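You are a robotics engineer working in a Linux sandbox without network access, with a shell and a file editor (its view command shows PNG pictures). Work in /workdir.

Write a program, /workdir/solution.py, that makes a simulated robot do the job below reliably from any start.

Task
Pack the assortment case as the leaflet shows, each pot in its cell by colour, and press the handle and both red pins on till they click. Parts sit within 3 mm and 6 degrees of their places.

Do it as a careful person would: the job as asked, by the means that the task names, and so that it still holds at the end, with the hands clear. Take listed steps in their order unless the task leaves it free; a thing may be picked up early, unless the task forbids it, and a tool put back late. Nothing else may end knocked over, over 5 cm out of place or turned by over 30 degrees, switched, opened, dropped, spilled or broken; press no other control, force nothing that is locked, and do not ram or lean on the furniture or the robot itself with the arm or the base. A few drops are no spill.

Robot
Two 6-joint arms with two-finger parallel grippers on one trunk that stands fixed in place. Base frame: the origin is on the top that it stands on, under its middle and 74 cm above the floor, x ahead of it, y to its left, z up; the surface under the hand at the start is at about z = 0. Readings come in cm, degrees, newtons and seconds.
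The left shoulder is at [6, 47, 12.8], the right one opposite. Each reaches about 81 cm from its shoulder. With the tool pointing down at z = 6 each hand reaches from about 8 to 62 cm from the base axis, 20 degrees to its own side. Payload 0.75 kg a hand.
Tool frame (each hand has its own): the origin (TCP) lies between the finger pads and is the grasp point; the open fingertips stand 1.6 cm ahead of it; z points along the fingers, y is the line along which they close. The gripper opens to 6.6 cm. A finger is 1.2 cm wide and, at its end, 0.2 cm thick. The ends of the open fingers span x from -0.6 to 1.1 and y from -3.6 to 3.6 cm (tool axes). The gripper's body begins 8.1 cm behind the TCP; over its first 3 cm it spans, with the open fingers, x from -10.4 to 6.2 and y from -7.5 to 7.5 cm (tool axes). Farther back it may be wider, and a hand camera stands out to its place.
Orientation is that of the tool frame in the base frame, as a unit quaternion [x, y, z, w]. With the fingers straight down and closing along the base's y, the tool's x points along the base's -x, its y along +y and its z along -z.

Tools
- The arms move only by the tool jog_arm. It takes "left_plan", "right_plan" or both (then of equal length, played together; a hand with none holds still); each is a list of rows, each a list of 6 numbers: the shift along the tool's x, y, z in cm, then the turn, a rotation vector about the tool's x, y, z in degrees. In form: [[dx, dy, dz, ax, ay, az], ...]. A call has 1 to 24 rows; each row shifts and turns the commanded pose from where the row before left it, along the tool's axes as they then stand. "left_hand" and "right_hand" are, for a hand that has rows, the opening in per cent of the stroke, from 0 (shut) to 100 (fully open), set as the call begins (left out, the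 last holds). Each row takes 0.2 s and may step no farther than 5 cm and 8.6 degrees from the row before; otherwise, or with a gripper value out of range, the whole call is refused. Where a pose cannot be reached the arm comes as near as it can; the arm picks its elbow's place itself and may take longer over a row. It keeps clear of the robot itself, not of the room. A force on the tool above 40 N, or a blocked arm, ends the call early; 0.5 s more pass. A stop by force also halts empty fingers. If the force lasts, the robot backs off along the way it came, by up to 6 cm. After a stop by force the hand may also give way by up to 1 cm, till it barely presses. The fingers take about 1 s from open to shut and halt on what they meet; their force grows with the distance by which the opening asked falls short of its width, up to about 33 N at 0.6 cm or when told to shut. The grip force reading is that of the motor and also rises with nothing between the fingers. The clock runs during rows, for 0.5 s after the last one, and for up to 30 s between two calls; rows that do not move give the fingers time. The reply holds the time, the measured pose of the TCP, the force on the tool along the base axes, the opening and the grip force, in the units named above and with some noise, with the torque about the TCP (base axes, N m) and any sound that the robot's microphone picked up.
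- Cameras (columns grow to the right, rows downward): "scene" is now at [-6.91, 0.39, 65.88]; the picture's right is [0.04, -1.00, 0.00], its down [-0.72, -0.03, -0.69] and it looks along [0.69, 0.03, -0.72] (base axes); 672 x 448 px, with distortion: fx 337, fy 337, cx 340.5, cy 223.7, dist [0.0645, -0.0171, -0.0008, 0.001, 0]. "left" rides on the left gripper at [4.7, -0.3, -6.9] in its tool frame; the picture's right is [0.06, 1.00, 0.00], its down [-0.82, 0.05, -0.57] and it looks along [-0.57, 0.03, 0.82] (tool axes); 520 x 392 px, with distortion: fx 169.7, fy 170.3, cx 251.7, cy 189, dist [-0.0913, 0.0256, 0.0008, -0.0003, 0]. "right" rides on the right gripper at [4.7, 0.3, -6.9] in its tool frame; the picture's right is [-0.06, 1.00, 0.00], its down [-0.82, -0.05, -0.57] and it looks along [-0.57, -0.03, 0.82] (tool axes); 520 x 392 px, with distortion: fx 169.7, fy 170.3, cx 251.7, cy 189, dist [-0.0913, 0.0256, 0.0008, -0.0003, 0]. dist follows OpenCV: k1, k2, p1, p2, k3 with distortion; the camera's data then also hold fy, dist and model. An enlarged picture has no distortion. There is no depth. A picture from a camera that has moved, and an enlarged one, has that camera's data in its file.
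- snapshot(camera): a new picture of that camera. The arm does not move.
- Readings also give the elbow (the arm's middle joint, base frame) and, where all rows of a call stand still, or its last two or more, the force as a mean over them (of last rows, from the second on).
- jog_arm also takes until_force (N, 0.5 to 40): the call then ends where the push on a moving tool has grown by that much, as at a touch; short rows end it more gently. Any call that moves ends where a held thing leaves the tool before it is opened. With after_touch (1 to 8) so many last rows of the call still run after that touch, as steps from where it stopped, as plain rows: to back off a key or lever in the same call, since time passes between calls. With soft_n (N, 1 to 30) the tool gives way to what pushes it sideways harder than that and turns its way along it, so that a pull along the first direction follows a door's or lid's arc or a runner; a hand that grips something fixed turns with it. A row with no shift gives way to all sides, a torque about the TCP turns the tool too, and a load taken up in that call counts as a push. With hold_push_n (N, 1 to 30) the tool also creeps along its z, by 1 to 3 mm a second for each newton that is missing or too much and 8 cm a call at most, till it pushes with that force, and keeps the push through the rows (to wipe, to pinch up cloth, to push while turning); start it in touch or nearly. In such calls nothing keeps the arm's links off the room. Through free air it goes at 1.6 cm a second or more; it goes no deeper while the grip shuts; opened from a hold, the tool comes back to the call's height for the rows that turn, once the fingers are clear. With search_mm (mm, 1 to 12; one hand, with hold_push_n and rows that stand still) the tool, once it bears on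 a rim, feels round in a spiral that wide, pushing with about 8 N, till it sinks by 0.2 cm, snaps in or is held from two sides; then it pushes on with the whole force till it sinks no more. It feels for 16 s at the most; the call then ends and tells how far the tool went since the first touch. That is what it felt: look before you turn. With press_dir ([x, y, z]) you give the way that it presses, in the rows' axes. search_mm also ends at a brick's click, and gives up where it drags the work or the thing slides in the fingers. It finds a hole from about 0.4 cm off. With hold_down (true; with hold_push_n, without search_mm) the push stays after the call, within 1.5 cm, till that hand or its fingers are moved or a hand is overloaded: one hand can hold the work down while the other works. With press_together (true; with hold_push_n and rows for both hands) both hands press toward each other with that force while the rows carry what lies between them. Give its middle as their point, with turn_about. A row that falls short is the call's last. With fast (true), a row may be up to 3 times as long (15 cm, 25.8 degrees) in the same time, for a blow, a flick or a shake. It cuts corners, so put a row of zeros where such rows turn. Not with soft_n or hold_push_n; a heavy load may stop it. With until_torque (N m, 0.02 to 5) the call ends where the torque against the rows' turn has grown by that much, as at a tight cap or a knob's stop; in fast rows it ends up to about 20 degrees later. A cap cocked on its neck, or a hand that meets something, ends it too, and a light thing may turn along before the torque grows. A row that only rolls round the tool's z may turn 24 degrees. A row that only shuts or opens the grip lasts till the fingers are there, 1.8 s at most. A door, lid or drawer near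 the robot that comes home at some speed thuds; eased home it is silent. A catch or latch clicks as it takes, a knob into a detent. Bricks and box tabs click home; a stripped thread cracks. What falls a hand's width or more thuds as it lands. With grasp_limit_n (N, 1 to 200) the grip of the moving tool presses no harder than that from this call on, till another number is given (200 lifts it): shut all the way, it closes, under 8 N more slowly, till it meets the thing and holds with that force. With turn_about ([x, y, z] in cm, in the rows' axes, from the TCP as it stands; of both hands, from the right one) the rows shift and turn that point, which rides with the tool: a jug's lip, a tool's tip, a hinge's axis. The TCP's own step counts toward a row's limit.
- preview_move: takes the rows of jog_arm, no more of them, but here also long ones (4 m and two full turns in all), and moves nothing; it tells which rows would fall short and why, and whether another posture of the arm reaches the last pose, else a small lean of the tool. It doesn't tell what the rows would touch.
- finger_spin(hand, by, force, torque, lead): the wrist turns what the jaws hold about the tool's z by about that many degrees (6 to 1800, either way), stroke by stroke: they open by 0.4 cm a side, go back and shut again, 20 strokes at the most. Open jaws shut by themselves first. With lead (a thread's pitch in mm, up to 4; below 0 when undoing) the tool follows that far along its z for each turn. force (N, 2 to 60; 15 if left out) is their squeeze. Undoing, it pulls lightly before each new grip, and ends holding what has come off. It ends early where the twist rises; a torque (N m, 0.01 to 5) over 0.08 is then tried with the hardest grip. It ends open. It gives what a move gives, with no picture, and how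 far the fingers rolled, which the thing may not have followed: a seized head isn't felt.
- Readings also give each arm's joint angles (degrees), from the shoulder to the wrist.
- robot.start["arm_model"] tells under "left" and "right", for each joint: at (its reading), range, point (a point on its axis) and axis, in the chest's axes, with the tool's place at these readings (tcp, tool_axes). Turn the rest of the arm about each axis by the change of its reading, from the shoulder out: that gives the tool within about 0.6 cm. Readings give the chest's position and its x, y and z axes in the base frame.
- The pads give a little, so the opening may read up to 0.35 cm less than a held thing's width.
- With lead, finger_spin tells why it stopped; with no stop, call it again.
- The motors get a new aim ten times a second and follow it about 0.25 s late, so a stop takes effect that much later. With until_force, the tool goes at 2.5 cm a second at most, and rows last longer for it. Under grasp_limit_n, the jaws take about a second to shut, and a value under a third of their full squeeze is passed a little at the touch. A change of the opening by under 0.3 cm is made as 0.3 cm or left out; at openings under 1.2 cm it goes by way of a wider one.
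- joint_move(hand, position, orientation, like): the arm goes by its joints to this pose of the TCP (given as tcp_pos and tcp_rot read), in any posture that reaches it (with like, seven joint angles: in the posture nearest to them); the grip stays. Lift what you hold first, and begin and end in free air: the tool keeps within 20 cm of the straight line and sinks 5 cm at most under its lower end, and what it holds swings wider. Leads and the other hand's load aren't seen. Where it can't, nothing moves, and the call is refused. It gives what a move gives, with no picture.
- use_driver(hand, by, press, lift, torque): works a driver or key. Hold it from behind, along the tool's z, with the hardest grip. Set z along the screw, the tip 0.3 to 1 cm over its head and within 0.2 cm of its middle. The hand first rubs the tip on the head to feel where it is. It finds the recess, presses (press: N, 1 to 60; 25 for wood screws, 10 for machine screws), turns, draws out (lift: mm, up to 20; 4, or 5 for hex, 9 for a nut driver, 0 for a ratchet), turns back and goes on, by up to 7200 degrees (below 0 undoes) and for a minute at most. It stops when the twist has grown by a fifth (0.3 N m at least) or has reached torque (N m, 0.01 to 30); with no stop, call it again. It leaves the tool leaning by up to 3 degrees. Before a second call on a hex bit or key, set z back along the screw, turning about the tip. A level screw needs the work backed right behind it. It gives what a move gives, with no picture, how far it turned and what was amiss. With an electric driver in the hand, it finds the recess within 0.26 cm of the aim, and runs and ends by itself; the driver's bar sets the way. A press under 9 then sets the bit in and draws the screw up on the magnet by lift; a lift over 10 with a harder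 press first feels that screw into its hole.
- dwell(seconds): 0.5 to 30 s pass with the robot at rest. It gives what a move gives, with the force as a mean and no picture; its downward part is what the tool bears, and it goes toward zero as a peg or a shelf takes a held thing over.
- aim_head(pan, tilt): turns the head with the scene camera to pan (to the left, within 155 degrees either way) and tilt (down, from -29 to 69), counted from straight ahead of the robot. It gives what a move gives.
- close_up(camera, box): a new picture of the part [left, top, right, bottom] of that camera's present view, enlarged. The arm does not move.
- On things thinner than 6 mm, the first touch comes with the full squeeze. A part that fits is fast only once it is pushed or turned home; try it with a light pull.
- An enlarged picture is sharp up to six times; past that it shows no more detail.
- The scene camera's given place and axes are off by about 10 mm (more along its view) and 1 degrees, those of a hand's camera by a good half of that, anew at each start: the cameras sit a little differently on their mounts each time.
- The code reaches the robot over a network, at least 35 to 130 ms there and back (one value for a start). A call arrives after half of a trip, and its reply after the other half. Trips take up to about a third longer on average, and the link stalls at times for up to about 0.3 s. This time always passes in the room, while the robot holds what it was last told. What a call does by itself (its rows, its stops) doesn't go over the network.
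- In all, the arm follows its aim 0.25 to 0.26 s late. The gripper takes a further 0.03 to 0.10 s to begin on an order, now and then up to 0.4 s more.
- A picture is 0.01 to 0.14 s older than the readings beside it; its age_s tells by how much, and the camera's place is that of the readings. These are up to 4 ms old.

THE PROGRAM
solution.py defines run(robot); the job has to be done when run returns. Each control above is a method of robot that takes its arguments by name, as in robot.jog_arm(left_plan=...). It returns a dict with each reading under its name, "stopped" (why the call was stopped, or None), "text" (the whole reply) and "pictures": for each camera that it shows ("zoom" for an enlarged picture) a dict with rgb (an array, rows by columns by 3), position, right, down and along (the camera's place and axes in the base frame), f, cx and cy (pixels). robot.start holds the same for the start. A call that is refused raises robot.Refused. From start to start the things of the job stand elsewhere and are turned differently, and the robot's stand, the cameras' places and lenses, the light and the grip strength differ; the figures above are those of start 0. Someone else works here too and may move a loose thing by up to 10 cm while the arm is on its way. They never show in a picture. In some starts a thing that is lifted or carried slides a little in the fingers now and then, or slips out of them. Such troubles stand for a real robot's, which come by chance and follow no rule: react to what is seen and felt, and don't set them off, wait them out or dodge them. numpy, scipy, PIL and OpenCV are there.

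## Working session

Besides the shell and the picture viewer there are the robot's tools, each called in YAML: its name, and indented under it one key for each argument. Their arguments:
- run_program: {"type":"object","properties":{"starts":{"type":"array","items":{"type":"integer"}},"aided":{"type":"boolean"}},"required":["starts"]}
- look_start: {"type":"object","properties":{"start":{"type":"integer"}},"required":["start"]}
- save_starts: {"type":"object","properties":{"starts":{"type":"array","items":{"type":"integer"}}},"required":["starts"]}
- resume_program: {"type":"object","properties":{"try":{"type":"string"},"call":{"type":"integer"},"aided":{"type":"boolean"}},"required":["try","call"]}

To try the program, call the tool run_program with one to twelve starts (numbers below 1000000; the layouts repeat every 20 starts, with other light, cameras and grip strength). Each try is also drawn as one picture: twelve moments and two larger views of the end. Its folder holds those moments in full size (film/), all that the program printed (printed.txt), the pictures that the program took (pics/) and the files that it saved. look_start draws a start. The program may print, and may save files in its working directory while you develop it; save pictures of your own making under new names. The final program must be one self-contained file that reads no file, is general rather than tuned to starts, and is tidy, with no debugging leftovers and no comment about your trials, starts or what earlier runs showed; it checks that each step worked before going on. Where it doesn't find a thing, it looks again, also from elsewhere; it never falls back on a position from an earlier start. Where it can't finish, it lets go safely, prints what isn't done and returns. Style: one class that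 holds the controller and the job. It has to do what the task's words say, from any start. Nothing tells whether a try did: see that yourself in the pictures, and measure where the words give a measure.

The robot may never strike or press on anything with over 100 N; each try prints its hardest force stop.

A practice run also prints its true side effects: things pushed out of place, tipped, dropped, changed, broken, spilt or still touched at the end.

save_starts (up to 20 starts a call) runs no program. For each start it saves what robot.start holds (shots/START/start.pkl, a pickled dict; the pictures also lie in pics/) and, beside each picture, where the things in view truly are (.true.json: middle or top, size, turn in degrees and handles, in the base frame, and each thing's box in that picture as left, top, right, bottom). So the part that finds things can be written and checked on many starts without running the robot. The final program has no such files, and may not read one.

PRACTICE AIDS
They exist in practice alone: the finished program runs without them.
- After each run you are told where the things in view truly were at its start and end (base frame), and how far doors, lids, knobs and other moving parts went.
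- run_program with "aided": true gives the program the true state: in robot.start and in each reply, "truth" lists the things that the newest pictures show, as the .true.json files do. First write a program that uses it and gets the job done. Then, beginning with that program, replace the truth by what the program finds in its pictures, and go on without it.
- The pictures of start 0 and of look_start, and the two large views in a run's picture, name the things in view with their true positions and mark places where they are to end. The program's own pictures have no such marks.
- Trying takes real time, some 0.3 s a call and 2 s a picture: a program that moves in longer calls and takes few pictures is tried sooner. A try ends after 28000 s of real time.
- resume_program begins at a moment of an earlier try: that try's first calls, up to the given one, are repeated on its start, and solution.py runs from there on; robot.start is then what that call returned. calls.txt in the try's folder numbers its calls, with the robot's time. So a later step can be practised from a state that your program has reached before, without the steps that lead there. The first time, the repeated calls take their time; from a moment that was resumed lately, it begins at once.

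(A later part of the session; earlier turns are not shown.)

```bash
cd /workdir && sed -n 800,1200p solution.py
```

```text
            half = size * np.clip(f * width / max(p[2], 1) / size[0], 1 / 6, 1) / 2
            middle = np.clip(p[:2] / max(p[2], 1) * f + centre, half, size - half)
            corners = np.r_[middle - half, middle + half].round().astype(int).tolist()
            view = self.ask("close_up", camera=camera, box=corners)["pictures"]["zoom"]
        rgb = np.ascontiguousarray(view["rgb"])
        if view.get("dist") is not None:
            lens = np.array([[view["f"], 0, view["cx"]], [0, view["fy"], view["cy"]], [0, 0, 1]])
            plain = np.array([[view["f"], 0, view["cx"]], [0, view["f"], view["cy"]], [0, 0, 1]])
            rgb = cv2.undistort(rgb, lens, np.array(view["dist"], float), None, plain)
        return {"rgb": rgb.astype(np.float32), "f": view["f"], "centre": np.array([view["cx"], view["cy"]]),
                "frame": frame, "read": self.camera_pose(view)}

    def flatten(self, picture, T, xs, ys):
        """Samples a picture on a grid in the x-y plane of a pose."""
        grid = np.stack([*np.meshgrid(xs, ys, indexing="ij"), np.zeros((len(xs), len(ys)))], -1)
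        pixels = self.project(picture, carry(T, grid)).astype(np.float32)
        return cv2.remap(picture["rgb"], pixels, None, cv2.INTER_LINEAR, borderMode=cv2.BORDER_REPLICATE)

    def landmarks(self):
        """The shapes whose places are known well enough to steer by."""
        sure = [name for name, kind in self.parts.items() if "lid" not in kind and name not in self.held.values()
                and np.linalg.norm(self.doubt[name][:3]) < 0.2]
        return ["board", "case"] + sure

    @staticmethod
    def share(match, names):
        """The share of some shapes' edge points that were found; a few points alone count for little."""
        found, sought, _ = sum(match[name] for name in names)
        return found / max(sought, 24)

    def views(self, hand, name, scene):
        """The hand's picture, an enlarged one of a part if that shows more, and the scene camera's if asked."""
        pictures = [self.picture(hand)]
        self.q[hand] = self.solve(hand, pictures[0]["read"] @ inverse(self.mount[hand]))
        self.draw_arm(hand)
        if name:
            f, centre, size = self.lenses[hand]
            pixels = np.clip(self.project(pictures[0], self.corners(self.shapes[name], self.where(name))), 0, size)
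            middle, span = (pixels.max(0) + pixels.min(0)) / 2, ((np.ptp(pixels, axis=0) + 30) / size).max()
            if span < 0.72:
                point = carry(self.where(f"{hand} camera"), np.r_[middle - centre, f])
                pictures[0]["skip"] = name
                pictures.append(self.picture(hand, point, max(span, 0.36) * size[0]))
        if scene:
            self.place("scene view", pose(), "scene camera")
            picture = self.picture("scene", self.middle(name), 2 * self.shapes[name]["radius"] + 12)
            pictures.append(dict(picture, frame="scene view"))
        return pictures

    def look(self, hand, parts=(), scene=False):
        """Fits the hand and some parts to new pictures.

        Tells for each part whether it was seen, or None if it is hidden.  Unseen parts keep their poses.
        """
        pictures = self.pictures = self.views(hand, parts[0] if parts else None, scene)
        verdicts = dict.fromkeys(parts)
        parts = [name for name in parts if sum(self.probes(picture, [name])["firm"].sum() for picture in pictures) > 24]
        slopes, before = self.expect(hand)
        names = [name for name in self.landmarks() if name not in verdicts] + parts
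        fixed = [name for name in names if name != self.held[hand]]
        frames, start = dict(self.frames), self.where(hand)
        for slack in (1, 9):
            free = {hand: np.linalg.cholesky(before * slack), "case": self.doubt["case"]}
            free.update({name: self.doubt[name] for name in parts})
            free.update({"scene view": spread(0.01, 0.05)} if scene else {})
            roots, match = self.fit(pictures, names, free)
            self.steady[hand] = self.share(match, fixed) > 0.4
            if self.steady[hand]:
                self.error_doubt[hand] *= slack
                self.learn(hand, slopes, before * slack, roots[hand] @ roots[hand].T, gap(start, self.where(hand)))
                break
            self.frames = dict(frames)
        else:
            self.error_doubt[hand][24:, 24:] += np.diag(ARM_DOUBT[24:] ** 2)
            roots, match = self.fit(pictures, parts, {name: self.doubt[name] for name in parts}) if parts else ({}, {})
        for name in parts:
            found, sought, score = match[name]
            verdicts[name] = bool(found + score > 0.5 * max(sought, 24))
            if verdicts[name]:
                self.doubt[name] = widen(roots[name], spread(0.02, 0.2))
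            else:
                self.frames[name] = frames[name]
        return verdicts

    def reconsider(self, name, poses, doubt):
        """Fits a part to the last pictures from other poses.  Moves it, and returns True, if one is clearly better."""
        parent, present = self.frames[name]
        match = self.fit(self.pictures, [name], {name: spread(0.01, 0.1)})[1]
        best = 1.15 * max(match[name][2], 0) + 6, present, self.doubt[name]
        for T in poses:
            self.place(name, T, parent)
            roots, match = self.fit(self.pictures, [name], {name: doubt})
            if match[name][2] > best[0] and self.share(match, [name]) > 0.55:
                best = match[name][2], self.frames[name][1], widen(roots[name], spread(0.05, 0.7))
        self.frames[name], self.doubt[name] = (parent, best[1]), best[2]
        return best[1] is not present

    def leeway(self, name, shift, degrees, axes=None):
        """The doubt in a part's pose from shifts along some axes and turns about them; the kit's if none are given."""
        D = inverse(self.where(name)) @ (pose(self.middle(name)) if axes is None else axes)
        R = D[:3, :3]
        return np.block([[R, np.cross(np.eye(3), D[:3, 3]) @ R], [np.zeros((3, 3)), R]]) @ spread(shift, degrees)

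    @staticmethod
    def corners(shape, T):
        return carry(T, shape["middle"] + shape["half"] * list(itertools.product(SIDES, repeat=3)))

    def middle(self, name):
        return carry(self.where(name), self.shapes[name]["middle"])

    def add_part(self, kind, T, doubt, name=None):
        name = name or next(name for name in (f"{kind} {k}" for k in itertools.count(1)) if name not in self.parts)
        self.parts[name], self.doubt[name] = kind, doubt
        self.place(name, T, None, KINDS[kind].solids)
        return name

    def drop_part(self, name):
        for table in (self.parts, self.doubt, self.frames, self.shapes):
            table.pop(name)

    # ------------------------------------------------------------------ finding the kit

    def find_kit(self):
        """Matches a drawing of the board to the scene picture, and sets the kit frame on it."""
        self.place("board", pose(), None, BOARD)
        self.place("case", pose(), None, CASE)
        self.place("lid", KINDS["lid"].homes[0], None, KINDS["lid"].solids)
        self.doubt["case"] = spread((0.06, 0.06, 0.01), (0.05, 0.05, 0.3))
        arms = {name: self.shapes.pop(name) for name in list(self.shapes) if name.startswith(HANDS)}
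        self.place("overhead", pose((6, 0, 1000), np.column_stack([Y, X, -Z])))
        rows, columns = np.mgrid[:64, :156]
        overhead = {"frame": "overhead", "f": 2000, "centre": np.array([78, 32])}
        drawing = self.render(overhead, np.column_stack([columns.ravel(), rows.ravel()]))[2].reshape(64, 156, 3)
        self.shapes.pop("lid")
        self.shapes.update(arms)
        picture, best = self.picture("scene"), (-1, None)
        self.place("scene camera", picture["read"], "base")
        for yaw in range(-24, 25, 2):
            T, xs, ys = pose(1.2 * Z, about(Z, yaw)), np.arange(0, 75, 0.5), np.arange(-75, 75, 0.5)
            flat = self.flatten(picture, self.where("base") @ T, xs, ys)
            scores = cv2.matchTemplate(*(np.float32(tone(im)) for im in (flat, drawing)), cv2.TM_CCOEFF_NORMED)
            _, score, _, (j, i) = cv2.minMaxLoc(scores)
            best = max(best, (score, T @ pose((xs[i + 20], ys[j + 78], -1.2))), key=lambda pair: pair[0])
        self.place("base", inverse(best[1]))
        self.note(self.reply)
        _, match = self.fit([picture], ["board", "case"], {"scene camera": spread(1.5, 1.2)})
        if best[0] < 0.4 or self.share(match, ["board", "case"]) < 0.3:
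            raise Trouble("the kit is not in sight")
        self.place("neighbour", pose(), None, NEIGHBOUR)

    def sharpen_scene_camera(self):
        pictures = [self.picture("scene", (6, y, 2), 40) for y in (24, 0, -24)]
        free = {"scene camera": spread(0.7, 0.6), "case": self.doubt["case"]}
        self.fit(pictures, ["board", "case"], free)

    def check_kit(self):
        """Follows the board, should it have been pushed."""
        before, picture = self.where("base"), self.picture("scene", (6, 0, 2), 75)
        match = self.fit([picture], ["board", "case"], {"base": spread((0.8, 0.8, 0.001), (0.001, 0.001, 1.5))})[1]
        if self.share(match, ["board", "case"]) < 0.45 or apart(before, self.where("base"))[0] < 0.15:
            self.place("base", before)
        self.note(self.reply)

    def find_camera_mount(self, hand):
        """Finds where the hand's camera truly sits, from the fingers' edges at two openings."""
        camera, doubt = f"{hand} camera", spread(0.6, 0.5)
        for opening in (FULL_OPENING, 2.5):
            self.grip(hand, opening)
            fingers = [f"{hand} finger {side}" for side in SIDES]
            picture = self.picture(hand, carry(self.where(hand), PAD), 16)
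            doubt = widen(self.fit([picture], fingers, {camera: doubt})[0][camera], spread(0.02, 0.05))

    def read_leaflet(self):
        """Finds the leaflet by its view from above, and returns the colours of the cells in it."""
        picture, step = self.picture("scene", (26, 0, 8), 70), 0.1
        plane = pose((25, 0, LEAFLET_HEIGHT), LEAFLET_LEAN)
        xs, ys = np.arange(-16, 16, step), np.arange(-36, 36, step)
        flat = tone(self.flatten(picture, plane, xs, ys))
        flat -= np.median(flat[flat[..., 0] > np.percentile(flat[..., 0], 80)], axis=0)
        u, v = np.mgrid[-40:41, -70:71] * step
        discs = [np.hypot(u - x, v - y) for x, y in LEAFLET_DISCS]
        drawing = np.dstack([-0.4 * ((abs(u) < 3.45) & (abs(v) < 6.45)), 0.7 * (np.min(discs, 0) < 1)])
        features = np.dstack([flat[..., 0], np.hypot(flat[..., 1], flat[..., 2])])
        _, score, _, (j, i) = cv2.minMaxLoc(cv2.matchTemplate(np.float32(features), np.float32(drawing), cv2.TM_CCOEFF_NORMED))
        hues = [np.median(flat[i:i + 81, j:j + 141, 1:][disc < 0.6], axis=0) for disc in discs]
        likeness = unit(hues) @ unit(tone(np.array([COLOURS[colour] for colour in CAPS]))[:, 1:]).T
        if score < 0.5 or likeness.max(1).min() < 0.8:
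            raise Trouble("the leaflet cannot be read")
        eye = self.where("scene camera")[:3, 3]
        sight = carry(plane, (xs[i + 40], ys[j + 70], 0)) - eye
        self.place("leaflet", pose(eye + sight * (LEAFLET_HEIGHT - eye[2]) / sight[2], LEAFLET_LEAN), None, LEAFLET)
        return [CAPS[k] for k in likeness.argmax(1)]

    # ------------------------------------------------------------------ searching for parts

    def sift(self, picture):
        """Notes on a coarse grid of a picture: depth, and for each material whether it shows where the model has none."""
        small = cv2.resize(picture["rgb"], None, fx=0.5, fy=0.5, interpolation=cv2.INTER_AREA)
        pixels = np.dstack(np.indices(small.shape[:2])[::-1]) * 2 + 0.5
        _, material, colour, tint, depth = (v.reshape(*small.shape[:2], *v.shape[1:])
                                            for v in self.render(picture, pixels.reshape(-1, 2)))
        seen, expected = tone(small), tone(colour)
        ground = np.isin(material, [MATERIALS.index("table"), MATERIALS.index("board")])
        seen -= np.median((seen - expected)[ground], axis=0) if ground.any() else 0
        for area in (ground & (material == known) & (depth < tint) for known in np.unique(material[ground])):
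            expected[area] += np.median((seen - expected)[area], axis=0) if area.sum() > 400 else 0
        light = np.where(ground, np.clip((seen - expected)[..., 0], -0.3, 0.3), 0)
        seen[..., 0] -= cv2.medianBlur(np.uint8(light * 400 + 128), 61) / 400 - 0.32
        odd = np.where(material == BLIND, np.linalg.norm(seen[..., 1:], axis=2), np.linalg.norm(seen - expected, axis=2))
        miss = np.linalg.norm(seen[:, :, None] - tone(PALETTE), axis=3)
        for k, strength in itertools.product(VIVID, (0.65, 1.3)):
            shade = tone(PALETTE[k]) * (1, strength, strength)
            miss[..., k] = np.minimum(miss[..., k], np.linalg.norm((seen - shade) * (0.5, 1, 1), axis=2))
        for strength in (0.6, 1.25):
            miss[..., BLACK] = np.minimum(miss[..., BLACK], np.linalg.norm(seen - tone(strength * PALETTE[BLACK]), axis=2))
        votes = np.where((miss < odd[..., None]) & (miss < miss.min(2, keepdims=True) + 0.12), 1.0, -1.0)
        grain = cv2.morphologyEx(seen[..., 0], cv2.MORPH_GRADIENT, np.ones((3, 3)))
        votes[..., JAR], votes[..., GLASS] = np.where(np.maximum(odd, grain * 1.5) > 0.1, 0.5, -0.5), 0
        specks = cv2.morphologyEx(seen[..., 0], cv2.MORPH_BLACKHAT, np.ones((13, 13))) > 0.08
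        specks &= (np.linalg.norm(seen[..., 1:], axis=2) < 0.25) & (cv2.erode(np.uint8(ground), np.ones((3, 3))) > 0)
        votes[..., MATERIALS.index("case")] = np.where(specks, 1, -1)
        votes[(material == BLIND) & (odd < 0.5)] = 0
        votes[(tint < depth) & (odd < 0.3) | (votes[..., WHITE] < 0) & (odd > 0.12), WHITE] = 0
        for known in np.unique(material):
            size = 3 + 2 * int(picture["f"] / 130) * (known == BLACK)
            votes[cv2.dilate(np.uint8(material == known), np.ones((size, size))) > 0, known] = 0
        picture.update(rays=self.rays(picture, pixels.reshape(-1, 2)).reshape(small.shape), depth=depth, votes=votes)

    def support(self, picture, shape, T, stride=1):
        """The sum of the votes for a shape at a pose, and how many pixels could have voted for it."""
        pixels = np.clip(self.project(picture, self.corners(shape, T)) / 2, 0, 2000).astype(int)
        window = tuple(slice(along.min(), along.max() + 1, stride) for along in pixels.T[::-1])
        rays, eye = picture["rays"][window].reshape(-1, 3), self.where(picture["frame"])[:3, 3]
        reach = self.pierce(shape, carry(inverse(T), eye), rays @ T[:3, :3])[0]
        reach[shape["materials"] == GLASS] = np.inf
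        shown = np.flatnonzero(reach.min(0) < picture["depth"][window].ravel())
        materials = shape["materials"][reach.argmin(0)[shown]]
        return picture["votes"][window].reshape(-1, len(MATERIALS))[shown, materials].sum(), (materials != JAR).sum()

    def relief(self):
        """Heights of all that a part could lie on, on a half-centimetre grid about the kit frame."""
        shapes, rows = self.shapes, np.dstack(np.indices((200, 260))[::-1]).reshape(-1, 2)
        self.shapes = {name: shape for name, shape in shapes.items() if not any(
            self.rides_on(name, hand) or name.startswith(hand) for hand in HANDS) and name != "leaflet"}
        depth = np.minimum(*self.render({"frame": "overhead", "f": 2000, "centre": np.array([130, 100])}, rows)[3:])
        self.shapes = shapes
        return 1000 - depth.reshape(200, 260) / np.sqrt(1 + ((rows - (130, 100)) ** 2).sum(1) / 4e6).reshape(200, 260)

    @staticmethod
    def rested(shape, T, ray, relief, bounds=(-9, 9)):
        """Shifts a pose along a line of sight till the shape rests on what lies under it."""
        rise = 0.0
        for _ in range(3):
            spots = carry(T, shape["edges"][::8, :3]) + ray * rise / ray[2]
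            cells = np.clip(np.round((spots[:, :2] - (6, 0)) * 2 + (100, 130)).astype(int), 0, (199, 259))
            rise = np.clip(rise + np.percentile(relief[cells[:, 0], cells[:, 1]] - spots[:, 2], 90), *bounds)
        return pose(ray * rise / ray[2]) @ T

    def lying_poses(self, kind, shape, eye, ray, relief, leaning):
        """Poses in which a part could rest, or also lean on something, with its anchor on a line of sight."""
        poses, long, rests = [], shape["radius"] > 8, [rest[:3, :3] for rest in kind.rests]
        if leaning:
            slopes = [0] if kind.turns > 2 else [0, -10, 10] if long else [0, -15, 15, -35, 35]
            rests += [about(X, slope) @ about(Y, roll) for slope in slopes for roll in range(0, 180, 18)]
        for rest in rests:
            for yaw in range(0, 360, 6 if long else 15) if kind.turns == 2 or abs(rest[2, 2]) < 0.99 else [0]:
                R = about(Z, yaw) @ rest
                T = self.rested(shape, pose(eye + ray * (3 - eye[2]) / ray[2] - R @ kind.anchor, R), ray, relief)
                x, y, z = carry(T, kind.anchor)
                if z < 13 and -28 < x < 34 and -45 < y < 55:
                    poses.append(T)
        return poses

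    def try_pose(self, kind, T, doubt, pictures):
        """Fits a new part from a pose.  Returns a score, which is 0 if it does not match, and its pose."""
        name = self.add_part(kind, T, doubt)
        match = self.fit(pictures, [name], {name: doubt})[1]
        strayed = np.linalg.norm(np.linalg.solve(doubt, gap(T, self.where(name))))
        T, shape = self.where(name), self.shapes[name]
        self.drop_part(name)
        votes, area = np.sum([self.support(picture, shape, T) for picture in pictures], 0)
        share, vivid = self.share(match, [name]), KINDS[kind].colour in CAPS
        sound = share > 0.5 and votes > 0.4 * area or share > 0.58 and not vivid
        score = max(votes, 0) + 4 * match[name][0]
        if len(pictures) > 1:
            sunk = -self.distance(carry(T, shape["edges"][:, :3]), self.arm_shapes()).min()
            score = max(match[name][2] - 20, 0) * np.exp(-(max(sunk - 0.15, 0) / 0.4) ** 2)
        elif not vivid:
            sound &= match[name][2] > 15
        return sound * (strayed < 5) * score * np.exp(-strayed ** 2 / 60), T

    def spot_at_home(self, kind, picture):
        """The pose of one more part of a kind that a sifted picture shows in its rack."""
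        model, shape = KINDS[kind], self.prepare(KINDS[kind].solids)
        doubt = spread((0.15, 0.15, 0.02), (0.3, 1.5 if "divider" in kind else 0.3, 1.5))
        for T in model.homes:
            votes, area = self.support(picture, shape, T)
            free = all(np.linalg.norm(self.where(name)[:3, 3] - T[:3, 3]) > 1.5 for name in self.parts)
            if free and area and (votes > 0.2 * area or model.colour not in CAPS):
                score, fitted = self.try_pose(kind, T, doubt, [picture])
                if score and apart(T, fitted)[0] < 0.5:
                    return fitted

    def patches(self, picture, model):
        """The lines of sight to the patches of a part's colour in a sifted picture, those of its size first."""
        mask = np.uint8(picture["votes"][..., MATERIALS.index(model.colour)] > 0)
        height, blobs = self.where(picture["frame"])[2, 3] - 2, np.zeros((0, 3))
        for size in (2, 3 + 2 * int(0.12 * picture["f"] / height)):
            opened = cv2.morphologyEx(mask, cv2.MORPH_OPEN, np.ones((size, size)))
            _, _, stats, centres = cv2.connectedComponentsWithStats(opened)
            new = [(*centre, area) for centre, area in zip(centres[1:], stats[1:, 4])
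                   if (np.hypot(*(blobs[:, :2] - centre).T) > 2).all()]
            blobs = np.vstack([blobs, np.reshape(new, (-1, 3))])
        rays = self.rays(picture, blobs[:, :2] * 2 - 0.5)
        misfit = np.abs(np.log(blobs[:, 2] * (2 * height / rays[:, 2] / picture["f"]) ** 2 / model.area))
        return [rays[k] for k in np.argsort(misfit) if rays[k, 2] < -0.2 and misfit[k] < 1.8]

    @staticmethod
    def shortlist(poses, votes, anchor, count):
        """Some poses with many votes that differ from each other, and do not all lie at one place."""
        for _ in range(count):
            if votes.any():
                T = poses[votes.argmax()]
                near = np.linalg.norm((poses - T) @ np.r_[anchor, 1], axis=1) < 3
                votes[near] *= np.where((poses[near, :3, :3] * T[:3, :3]).sum((1, 2)) > 2.88, 0, 0.1 ** (1 / count))
                yield T

    def spot_loose(self, kind, pictures, hints=()):
        """The pose of one more part of a kind, wherever it lies; it takes two pictures to find one that leans."""
        model, shape, relief = KINDS[kind], self.prepare(KINDS[kind].solids), self.relief()
        stereo, guesses = len(pictures) > 1, []
        for picture in pictures:
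            self.sift(picture)
            eye = self.where(picture["frame"])[:3, 3]
            for ray in self.patches(picture, model)[:3 if stereo else 12]:
                guesses += self.lying_poses(model, shape, eye, ray, relief, stereo and model.grasps)
        stride = 3 if stereo and model.area > 15 else 1
        votes = np.array([sum(max(self.support(picture, shape, T, stride)[0], 0) for picture in pictures) for T in guesses])
        guesses = [*hints, *self.shortlist(np.array(guesses), votes.astype(float), model.anchor, 40 if stereo else 10)]
        fits = [self.try_pose(kind, T, self.resting_doubt(kind, T), pictures) for T in guesses]
        score, T = max(fits, key=lambda pair: pair[0], default=(0, None))
        if score:
            return T if stereo else self.rested(shape, T, carry(T, model.anchor) - eye, relief, (-0.3, 1))

    @staticmethod
    def resting_doubt(kind, T):
        """How far a part that was put down somehow may be from a guessed pose."""
        level = abs(T[2, 2]) > 0.9998
        root = spread((0.6, 0.6, 0.3), (0.7, 0.7, 8)) if level else spread((0.6, 0.6, 0.45), 8)
        middle = T[:3, :3] @ KINDS[kind].anchor
        root[:3, 3:] = np.cross(np.eye(3), middle) @ root[3:, 3:]
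        return block_diag(T[:3, :3].T, T[:3, :3].T) @ root

    def missing(self):
        return list((self.kit - Counter(self.parts.values())).elements())

    def gather(self, pictures):
        """Adds to the model the missing parts that the scene camera's pictures show: first those in the racks."""
        for picture in pictures:
            self.sift(picture)
            for kind in self.missing():
                T = self.spot_at_home(kind, picture)
                if T is not None:
                    self.add_part(kind, T, spread((0.1, 0.1, 0.02), 0.7))
        for picture in pictures:
            for kind in self.missing():
                T = self.spot_loose(kind, [picture])
                if T is not None:
                    T = self.spot_loose(kind, [self.picture("scene", carry(T, KINDS[kind].anchor), 30)], [T])
                if T is not None:
                    self.add_part(kind, T, self.resting_doubt(kind, T))

    def hover(self, point, width):
        """Brings a free hand to where its camera shows a place of some width, and returns that hand."""
        hand = min(HANDS, key=lambda hand: 99 * bool(self.held[hand]) + abs(self.where(f"{hand} stand")[1, 3] - point[1]))
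        self.park(other(hand))
        self.travel(hand, self.viewpoint(hand, pose(point, ACROSS), 3 + 0.35 * width), FULL_OPENING)
        return hand

    def two_views(self, point, width):
        """Pictures of a place from a free hand and from the scene camera."""
        hand = self.hover(point, width)
        self.look(hand)
        return [self.picture(camera, point, width) for camera in (hand, "scene")]

    def make_sure(self, name):
        """Has a closer look at a part that was only glimpsed."""
        if name not in self.held.values() and np.linalg.norm(self.doubt[name][:3]) > 0.8:
            kind, T = self.parts[name], self.where(name)
            pictures = self.two_views(self.middle(name), 2 * self.shapes[name]["radius"] + 9)
            self.drop_part(name)
            better = self.spot_loose(kind, pictures, [T])
            T = T if better is None else better
            self.add_part(kind, T, 0.5 * self.resting_doubt(kind, T), name)

    def search(self, kind=None):
        """Looks for missing parts with the scene camera; for one of the given kind, also with the hands."""
        for hand in HANDS:
            self.park(hand)
        self.gather([self.picture("scene", (4, y, 0), 58) for y in (-28, 28, 0)])
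        if kind in self.missing():
```

```bash
cd /workdir && sed -n 1200,1600p solution.py
```

```text
        if kind in self.missing():
            self.gather([self.picture("scene")])
        for x, y in (self.lost_at[:2], (8, 28), (8, 8), (8, -8), (8, -28), (-12, -18), (-12, 0), (-12, 18)):
            if kind in self.missing():
                T = self.spot_loose(kind, self.two_views(np.array([x, y, 2]), 34))
                if T is not None:
                    self.add_part(kind, T, self.resting_doubt(kind, T))

    # ------------------------------------------------------------------ keeping clear, and choosing grasps

    @staticmethod
    def hand_balls(opening):
        """Points on a hand, each with the room that it should keep: none at the fingertips."""
        balls = [(4.9, 0, -7.2, 1.8), (0, 0, -14, 5), (0, 0, -20, 5), (-7.5, 0, -12, 4.5)]
        for z in (1.5, 1.1, 0.7, 0.3, -0.2, -0.8, -1.5, -2.3, -3.2, -4.2, -5.2, -6.5):
            low, high, inner, outer = (np.interp(-z, -FINGER[:, 0], FINGER[:, k]) for k in range(1, 5))
            balls += [(x, side * (opening / 2 + y), z, 0.04 * (1.5 - z))
                      for x in np.linspace(low, high, 4) for y in (inner, outer) for side in SIDES]
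        balls += [(x, y, z, 1.3) for x in np.linspace(-2.4, 5.4, 5) for y in np.linspace(-7, 7, 8) for z in (-8.8, -11)]
        balls += [(x, y, -8.8, 1.3) for x in (-4.3, -6.2, -8, -9.8) for y in (-2.4, 0, 2.4)]
        return np.array(balls)

    def distance(self, points, ignore=()):
        """How far points lie from the nearest solid, up to about 7 cm; negative inside one."""
        result = np.full(len(points), 7.0)
        for name, shape in self.shapes.items():
            if any(self.rides_on(name, frame) for frame in ignore):
                continue
            local = carry(inverse(self.where(name)), points).astype(np.float32)
            near = np.flatnonzero((np.abs(local - shape["middle"]) < shape["half"] + 7).all(1))
            local, planes, rods = local[near].T, shape["planes"], shape["rods"][:, :, None]
            blocks = (planes[:, :, :3] @ local - planes[:, :, 3:]).max(1)
            radial = np.hypot(local[0] - rods[:, 0], local[1] - rods[:, 1]) - rods[:, 4]
            rounds = np.maximum(radial, np.maximum(rods[:, 2] - local[2], local[2] - rods[:, 3]))
            result[near] = np.minimum(result[near], np.vstack([blocks, rounds]).min(0))
        return result

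    def clearance(self, hand, q, opening, ignore=(), load=None):
        """The room left around the hand, its forearm and its load, for each row of joint angles."""
        balls = self.hand_balls(opening)
        if load:
            points = carry(self.frames[load][1], self.shapes[load]["edges"][::6, :3])
            balls = np.vstack([balls, np.column_stack([points, np.zeros(len(points))])])
        elbow, wrist, tool = self.true_chain(hand, q)
        points = balls[:, :3] @ np.swapaxes(tool[:, :3, :3], 1, 2) + tool[:, None, :3, 3]
        forearm = np.linspace(elbow[:, :3, 3], wrist[:, :3, 3], 7, axis=1)
        points, room = np.concatenate([points, forearm], 1), np.r_[balls[:, 3], np.full(7, 5.0)]
        own = [hand, f"{hand} forearm", f"{hand} upper arm"]
        return (self.distance(points.reshape(-1, 3), own + list(ignore)).reshape(len(q), -1) - room).min(1)

    @staticmethod
    def strain(q, reserve=0):
        """What it costs an arm to take rows of joint angles: more near its limits, and inf beyond."""
        margin = np.degrees(np.minimum(q - JOINT_LIMITS[0], JOINT_LIMITS[1] - q)) - reserve
        cost = 0.5 * np.exp(-np.maximum(margin, 0) / 8).sum(-1) + 0.08 * q[..., 3] ** 2 + 0.02 * q[..., 5] ** 2
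        return np.where(margin.min(-1) > 0, cost + 5 * np.exp(-q[..., 2] / 0.2), np.inf)

    def arm_shapes(self):
        return [name for name in self.shapes if name.startswith(HANDS) and not name.endswith("stand")]

    @staticmethod
    def spins(turns):
        return hinge(2, np.arange(turns) * 2 * np.pi / turns, 0)

    def site_costs(self, hand, name, T, holds, gape):
        """For each grasp, the best tool pose on a part at pose T and its cost; more where the hand has failed."""
        turns, ignore = KINDS[self.parts[name]].turns, [name] + self.arm_shapes()
        poses = T @ self.spins(turns) @ np.array([hold.pose for hold in holds])[:, None]
        q, tilt = self.joints_for(hand, poses), np.degrees(np.arccos(np.clip(-poses[..., 2, 2], -1, 1)))
        slack = -LAST_RESERVE if name in self.held.values() and len(holds) == 1 else 0
        cost = self.strain(q, slack) + self.strain(self.joints_for(hand, backed(poses, 5)), slack) + (tilt / 30) ** 2
        cost[tilt > 65] = np.inf
        for failed in self.setbacks[hand]:
            cost += 2 * np.exp(-(((poses - failed) / (0.3, 0.3, 0.3, 3)) ** 2).sum((-2, -1)))
        for k, hold in enumerate(holds):
            fit, extra = np.flatnonzero(cost[k] < cost[k].min() + 2.5), np.full(turns, np.inf)
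            if len(fit):
                room = self.clearance(hand, q[k, fit], hold.width + gape, ignore)
                extra[fit] = np.where(room > -0.2, 2 * np.maximum(0.8 - room, 0) ** 2 + 20 * np.maximum(-room, 0), np.inf)
            cost[k] += extra
        return poses[np.arange(len(holds)), cost.argmin(1)], cost.min(1)

    def pick_costs(self, hand, name):
        """For each grasp, how best to pick a part up and what that costs; more where the fingers cannot open wide."""
        wide, narrow = (self.site_costs(hand, name, self.where(name), KINDS[self.parts[name]].grasps, gape)
                        for gape in (GAPE, GAPE / 2))
        cramped = np.isinf(wide[1])
        return np.where(cramped[:, None, None], narrow[0], wide[0]), np.where(cramped, narrow[1] + 8, wide[1])

    def spare_site(self, name):
        """A free place in front of the board, in reach of both hands, where a part can be stood."""
        middle = self.where("base")[1, 3]
        spots = np.array([(x, middle + y, 2.5) for y in (0, -6, 6, -12, 12) for x in (-12, -15)])
        ring = [(x, y, 0) for x in (-2.5, 0, 2.5) for y in (-5, 0, 5)]
        room = [self.distance(spot + ring, ["table", name] + self.arm_shapes()).min() for spot in spots]
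        return Site("table", pose(spots[np.argmax(np.minimum(room, 2))] * (1, 1, 0)))

    def endings(self, hand, name, holds, sites):
        """For each grasp, what it costs to put a part down at the best of some sites, and that site."""
        best = [(np.inf, None, False)] * len(holds)
        for (frame, T), onward in sites:
            poses, costs = self.site_costs(hand, name, self.where(frame) @ T, holds, 0.7)
            for k, hold in enumerate(holds):
                if costs[k] + hold.cost + onward < best[k][0] and (hold.final or onward):
                    turned = inverse(self.where(frame)) @ poses[k] @ inverse(hold.pose)
                    best[k] = costs[k] + hold.cost + onward, Site(frame, turned), not onward
        return best

    def route(self, name, site):
        """The best way to get a part to a site: directly, from hand to hand, or by a spare place."""
        kind, sites, starts = KINDS[self.parts[name]], [(site, 0)], {}
        for hand in HANDS:
            if self.held[hand] == name:
                hold = self.grasp[hand]._replace(pose=inverse(self.frames[name][1]))
                starts[hand] = [hold], [None], np.zeros(1)
            elif name not in self.held.values():
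                starts[hand] = kind.grasps, *self.pick_costs(hand, name)

        def direct():
            return min((Route(costs[k] + cost, hand, holds[k], picks[k], None, *ending)
                        for hand, (holds, picks, costs) in starts.items()
                        for k, (cost, *ending) in enumerate(self.endings(hand, name, holds, sites))),
                       key=lambda route: route.cost)

        best = direct()
        if best.cost > DETOUR and self.parts[name].endswith(("pot", "handle")) and "lid" not in name:
            spare = self.spare_site(name)
            onward = min(np.min(self.site_costs(hand, name, spare.pose, kind.grasps, GAPE)[1] + [
                ending[0] for ending in self.endings(hand, name, kind.grasps, sites)]) for hand in HANDS)
            sites.append((spare, DETOUR + onward))
            best = direct()
        for hand, (holds, picks, costs) in starts.items():
            if costs.min() + DETOUR < best.cost and "lid" not in name:
                best = self.passing_route(name, hand, holds, picks, costs, sites, best)
        return best

    def aloft(self, anchor, count=4000):
        """Random poses in the base frame that have an anchor point in the free air between the arms."""
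        poses = np.tile(np.eye(4), (count, 1, 1))
        poses[:, :3, :3] = Rotation.from_quat(self.random.normal(size=(count, 4))).as_matrix()
        poses[:, :3, 3] = self.random.uniform((15, -10, 12), (27, 10, 19), (count, 3)) - poses[:, :3, :3] @ anchor
        return poses

    def passing_route(self, name, giver, holds, picks, costs, sites, best):
        """A route with a meeting of the hands above the free table, if one beats the best so far."""
        kind, taker = KINDS[self.parts[name]], other(giver)
        endings = self.endings(taker, name, kind.grasps, sites)
        takes = [(hold._replace(pose=spin @ hold.pose), ending) for hold, ending in zip(kind.grasps, endings)
                 if ending[0] + costs.min() + DETOUR < best.cost for spin in self.spins(min(kind.turns, 12))]
        gives = np.flatnonzero(np.isfinite(costs))
        if not takes:
            return best
        meetings = self.aloft(kind.anchor)

        def effort(hand, tool):
            T = meetings @ tool
            return (self.strain(self.solve(hand, T), 5) + 0.5 * (1 + T[:, 2, 2]) ** 2).astype(np.float32)

        taking = np.array([effort(taker, hold.pose) + effort(taker, hold.pose @ pose(-9 * Z)) for hold, _ in takes])
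        options, count = [], max(2, min(200 // (len(gives) * len(takes)), 20))
        for k in gives:
            efforts = effort(giver, holds[k].pose) + taking / 2
            for (hold, ending), row in zip(takes, efforts):
                if np.linalg.norm((hold.pose - holds[k].pose) @ (0, 0, -11, 1)) > 16:
                    options += [(costs[k] + DETOUR + row[m] + ending[0], k, hold, self.where("base") @ meetings[m])
                                for m in np.argpartition(row, count)[:count]]
        for cost, k, hold, T in sorted(options, key=lambda option: option[0])[:1500]:
            if cost < best.cost and self.can_meet(name, giver, holds[k], taker, hold, T):
                return Route(cost, giver, holds[k], picks[k], (T, hold), None, False)
        return best

    def can_meet(self, name, giver, given, taker, taken, T):
        """Whether both hands have room to hold a part at pose T, and to come and go."""
        saved, room = (self.q[giver], self.opening[giver]), np.inf
        for back in (0, 6):
            self.q[giver] = self.joints_for(giver, T @ given.pose @ pose(-back * Z))
            self.opening[giver] = given.width + GAPE
            self.draw_arm(giver)
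            ways = T @ taken.pose @ np.array([pose(-far * Z) for far in ((0,) if back else (0, 3, 9))])
            room = min(room, self.clearance(taker, self.joints_for(taker, ways), taken.width + GAPE, [name]).min())
            if room > 0.2:
                own = self.clearance(giver, self.q[giver][None], given.width, [name] + self.arm_shapes())[0]
                room = min(room, own - 1, 1 - self.strain(self.q[giver]) / 10)
            if room <= 0.2:
                break
        self.q[giver], self.opening[giver] = saved
        self.draw_arm(giver)
        return room > 0.2

    def viewpoint(self, hand, T, distance=8):
        """A tool pose from which the hand's camera sees a frame's origin, from its x side if it can.

        The arm should not hide that place from the scene camera.
        """
        leans = [np.eye(3)] + [about(about(Z, way) @ X, tilt) for way in range(0, 360, 45) for tilt in (15, 30, 45)]
        poses = np.array([pose(T[:3, 3], lean @ about(Z, yaw) @ DOWN) @ pose((0.4 * distance, 0, -distance))
                          for lean in leans for yaw in range(0, 360, 30)])
        q, sight = self.joints_for(hand, poses), unit((poses @ self.mount[hand])[:, :3, 3] - T[:3, 3])
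        cost = self.strain(q) + 0.3 * np.linalg.norm(q - self.q[hand], axis=1) + 3 * (1 + poses[:, 2, 2])
        elbow, wrist, tool = (frames[:, :3, 3] - T[:3, 3] for frames in self.true_chain(hand, q))
        for points, radius in (((tool + wrist) / 2, 11), (wrist, 6), ((3 * wrist + elbow) / 4, 6), ((wrist + elbow) / 2, 6)):
            aside = np.linalg.norm(np.cross(points, unit(self.where("scene camera")[:3, 3] - T[:3, 3])), axis=1)
            cost += 0.3 * np.maximum(radius - aside, 0)
        return self.roomy(hand, poses, cost + 6 * np.maximum(0.5 - np.abs(sight @ T[:3, 0]), 0))

    def showing_pose(self, hand):
        """A tool pose in which the scene camera sees a held part from the side of a finger."""
        poses = self.where("base") @ self.aloft(PAD)
        q, sight = self.joints_for(hand, poses), unit(self.where("scene camera")[:3, 3] - poses[:, :3, 3])
        cost = self.strain(q, 5) + 0.3 * np.linalg.norm(q - self.q[hand], axis=1) + 2 * (1 + poses[:, 2, 2])
        return self.roomy(hand, poses, cost + 10 * np.maximum(0.85 - np.abs((sight * poses[:, :3, 1]).sum(1)), 0))

    def roomy(self, hand, poses, costs):
        """The cheapest of some tool poses that leaves room around the hand."""
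        for T in poses[np.argsort(costs)[:np.isfinite(costs).sum()]]:
            if self.clearance(hand, self.joints_for(hand, T)[None], FULL_OPENING, load=self.held[hand])[0] > 1.2:
                return T
        raise Trouble("there is no place to look from")

    def travel(self, hand, T, opening=None):
        """Takes the tool to a pose by its joints, lifting the arm on the way as far as it takes."""
        if not self.in_step[hand]:
            self.get_in_step(hand)
        start, goal = self.q[hand], self.joints_for(hand, T)
        if opening is not None and abs(opening - self.opening[hand]) > 0.15:
            self.grip(hand, opening)
        share = self.eased(max(np.degrees(np.abs(goal - start) * (1.5, 1.5, 1.2, 1, 1, 1)).max() / 5, 4))
        level, best = start + np.outer(share, goal - start), (-np.inf, None)
        for lift in np.radians([0, 2, 4, 7, 11, 16, 24]):
            path = level
            if lift:
                up = np.outer(self.eased(np.degrees(lift) / 2), -lift * np.eye(6)[1])
                path = np.vstack([start + up, level + up[-1], goal + up[-1] - up])
            room = self.clearance(hand, np.vstack([start, path]), self.opening[hand], load=self.held[hand])
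            way = np.r_[0, np.cumsum(np.linalg.norm(np.diff(np.vstack([start, path]), axis=0), axis=1))]
            wanted = np.minimum(np.minimum(room[0] + 3 * way, room[-1] + 3 * (way[-1] - way)) - 0.15, 0.9)
            best = max(best, ((room - wanted).min(), path), key=lambda pair: pair[0])
            if best[0] >= 0:
                break
        if min(best[0], room[-1]) < -0.8:
            raise Trouble("there is no clear way for the arm")
        if not self.follow(hand, best[1]) or apart(self.where(hand), T)[0] > 2:
            raise Trouble("the arm met something on its way")

    def rest_pose(self, hand):
        side = np.sign(self.shoulder[hand][1])
        return self.where("base") @ pose((22, side * 50, 20), DOWN)

    def park(self, hand):
        """Folds an arm back, out of the other's way and out of the scene camera's view of the kit."""
        if apart(self.where(hand), self.rest_pose(hand))[0] > 3:
            self.travel(hand, self.rest_pose(hand))

    # ------------------------------------------------------------------ taking, passing and releasing parts

    def attach(self, name, parent):
        T = self.where(name)
        self.place(name, T if parent is None else inverse(self.where(parent)) @ T, parent)

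    def loosen(self, name, shift, degrees):
        """Allows for a part to have shifted and turned."""
        self.doubt[name] = widen(self.doubt[name], self.leeway(name, shift, degrees))

    def find_again(self, hand, name, also=(), scene=True):
        """Looks at a part, with a wider search if need be.  Returns False if it is clearly not there."""
        seen = self.look(hand, [name, *also], scene)[name]
        if seen is False and not scene:
            return self.find_again(hand, name, also)
        return seen is not False or self.reconsider(name, [self.frames[name][1]], self.leeway(name, 0.6, 9))

    def lose(self, name, why="is not where it should be"):
        """Forgets where a part is, so that it will be searched for."""
        for hand in HANDS:
            if self.held[hand] == name and self.opening[hand] > SHUT:
                self.lay_down(hand)
            elif self.held[hand] == name:
                self.held[hand] = None
        self.seated.pop(name, None)
        self.lost_at = self.middle(name)
        self.drop_part(name)
        raise Trouble(f"the {name} {why}")

    def holding(self, hand):
        """Whether the fingers are held apart by about the width of the part."""
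        width = self.grasp[hand].width
        return max(width - 0.6, SHUT) < self.opening[hand] < width + 0.5

    def hold(self, hand, name, aim):
        """Notes that the fingers have shut on a part, which they set square and midway between them."""
        shut = self.where(hand) @ pose(PAD)
        twist = gap(self.where(name) @ aim @ pose(PAD), shut) * (1, 0, 1, 0, 1, 0)
        self.place(name, pose(PAD) @ inverse(nudge(twist)) @ pose(-PAD) @ inverse(aim), hand)
        self.as_taken[hand] = self.frames[name][1], self.leeway(name, (0.08, 0.05, 0.08), (1, 0.8, 1), shut)
        self.held = {hand: name, other(hand): None}
        self.seated.pop(name, None)

    def watch(self, hand, also=(), swings=()):
        """Checks that the hand still has its part, and finds how it sits in the fingers now."""
        name, (before, doubt) = self.held[hand], self.as_taken[hand]
        self.frames[name], self.doubt[name] = (hand, before), doubt
        seen = self.look(hand, [name, *also], True)[name]
        poses = [pose(PAD, about(Y, angle)) @ pose(-PAD) @ inverse(self.grasp[hand].pose) for angle in swings]
        slide = self.leeway(name, (0.5, 0.05, 0.5), (1.5, 7, 1.5), self.where(hand) @ pose(PAD))
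        if self.reconsider(name, [before] + poses, slide):
            self.as_taken[hand] = self.frames[name][1], self.doubt[name]
        elif seen is False and swings:
            self.lose(name)
        elif seen is False:
            raise Trouble(f"the {name} has shifted in the fingers")

    def show(self, hand):
        """Holds a part up before the scene camera, to find it even if it has swung far in the fingers."""
        self.travel(hand, self.showing_pose(hand))
        self.watch(hand, swings=range(-90, 91, 15))

    def close_in(self, hand, name, grasp, aim, approach):
        """Brings the open fingers round a part, steering by its picture, and shuts them."""
        self.glide(hand, approach(self.where(name) @ aim, 1.8))
        if not self.find_again(hand, name, scene=False):
            self.lose(name)
        self.glide(hand, self.where(name) @ aim, 0.7)
        self.settle(hand, self.where(name) @ aim, [PAD], 0.2)
        if apart(self.where(hand), self.where(name) @ aim)[0] > 0.6:
            raise Trouble(f"the fingers do not get round the {name}")
        if np.ptp(self.corners(self.shapes[name], self.where(name))[:, 2]) < 0.7:
            self.bear_down(hand, self.joints_for(hand, raised(self.where(name) @ aim, -0.15)), 2)
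        self.grasp[hand] = grasp
        self.grip(hand, 0)
        if not self.holding(hand):
            self.grip(hand, grasp.width + GAPE)
            self.loosen(name, 0.5, 8)
            raise Trouble(f"the fingers missed the {name}")
        self.hold(hand, name, aim)

    def take(self, hand, name, grasp, T):
        """Picks up a part with the tool at about pose T, unless a closer look calls for another grasp."""
        self.park(other(hand))
        aim = inverse(self.where(name)) @ T
        room = self.clearance(hand, self.joints_for(hand, T)[None], grasp.width + GAPE, [name] + self.arm_shapes())[0]
        self.travel(hand, backed(T, 5), grasp.width + (GAPE if room > -0.2 else GAPE / 2))
        self.loosen(name, (0.15, 0.15, 0.01), (0.2, 0.2, 1.5))
        if not self.find_again(hand, name, scene=np.linalg.norm(self.doubt[name][:3]) > 0.45):
            self.lose(name)
        far, angle = apart(T, self.where(name) @ aim)
        if far > 0.8 or angle > 8:
            return
        self.close_in(hand, name, grasp, aim, backed)
        self.glide(hand, raised(self.where(hand), 3.5), free=False)
        self.watch(hand)

    def hand_over(self, giver, name, T, grasp):
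        """Holds a part at pose T for the other hand to take with a grasp."""
        taker = other(giver)

        def drawn_back(tool, distance):
            return tool @ pose(-distance * Z)

        self.park(taker)
        self.travel(giver, T @ inverse(self.frames[name][1]))
        self.watch(giver)
        self.travel(taker, drawn_back(self.where(name) @ grasp.pose, 9), grasp.width + GAPE)
        self.look(taker)
        self.glide(taker, drawn_back(self.where(name) @ grasp.pose, 4.5))
        self.loosen(name, 0.08, 0.5)
        if not self.find_again(taker, name, scene=False):
            self.glide(taker, drawn_back(self.where(taker), 5))
            raise Trouble(f"the {taker} hand does not see the {name}")
        try:
            self.close_in(taker, name, grasp, grasp.pose, drawn_back)
        except Trouble:
            self.glide(taker, drawn_back(self.where(taker), 7), free=False)
            raise
        self.grip(giver, self.grasp[giver].width + GAPE)
        self.glide(giver, drawn_back(self.where(giver), 6))
        self.park(giver)
        self.watch(taker)

    def release(self, hand, frame):
        """Lets go of the held part, which then belongs to a frame, and draws the hand back."""
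        name = self.held[hand]
        self.attach(name, frame)
        self.held[hand] = None
        self.grip(hand, self.opening[hand] + 0.9)
        self.glide(hand, backed(self.where(hand), 4), 0.7, free=False)
        self.loosen(name, 0.2, 3)

    def lay_down(self, hand):
        """Lets go of the held part on the free table, the same way up if the arm allows it."""
        name = self.held[hand]
        spot, inside = self.spare_site(name).pose[:3, 3], self.frames[name][1]
        points = np.vstack([carry(inside, self.shapes[name]["edges"][::4, :3]), self.hand_balls(self.opening[hand])[:, :3]])
        poses = np.concatenate([self.spins(24) @ pose(rotation=R) for R in (self.where(hand)[:3, :3], DOWN)])
        for T in poses:
            T[:3, 3] = np.r_[(spot - carry(T @ inside, self.shapes[name]["middle"]))[:2], 0.25 - carry(T, points)[:, 2].min()]
        q = self.joints_for(hand, poses)
        cramped = np.maximum(0.2 - self.clearance(hand, q, self.opening[hand], ["table"], name), 0)
        T = poses[np.argmin(self.strain(q) + np.repeat([0, 2], 24) + 5 * cramped)]
        self.travel(hand, raised(T, 4))
        self.glide(hand, T, 0.5, free=False, until_force=15)
        self.release(hand, None)
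        self.loosen(name, 0.5, 8)
```

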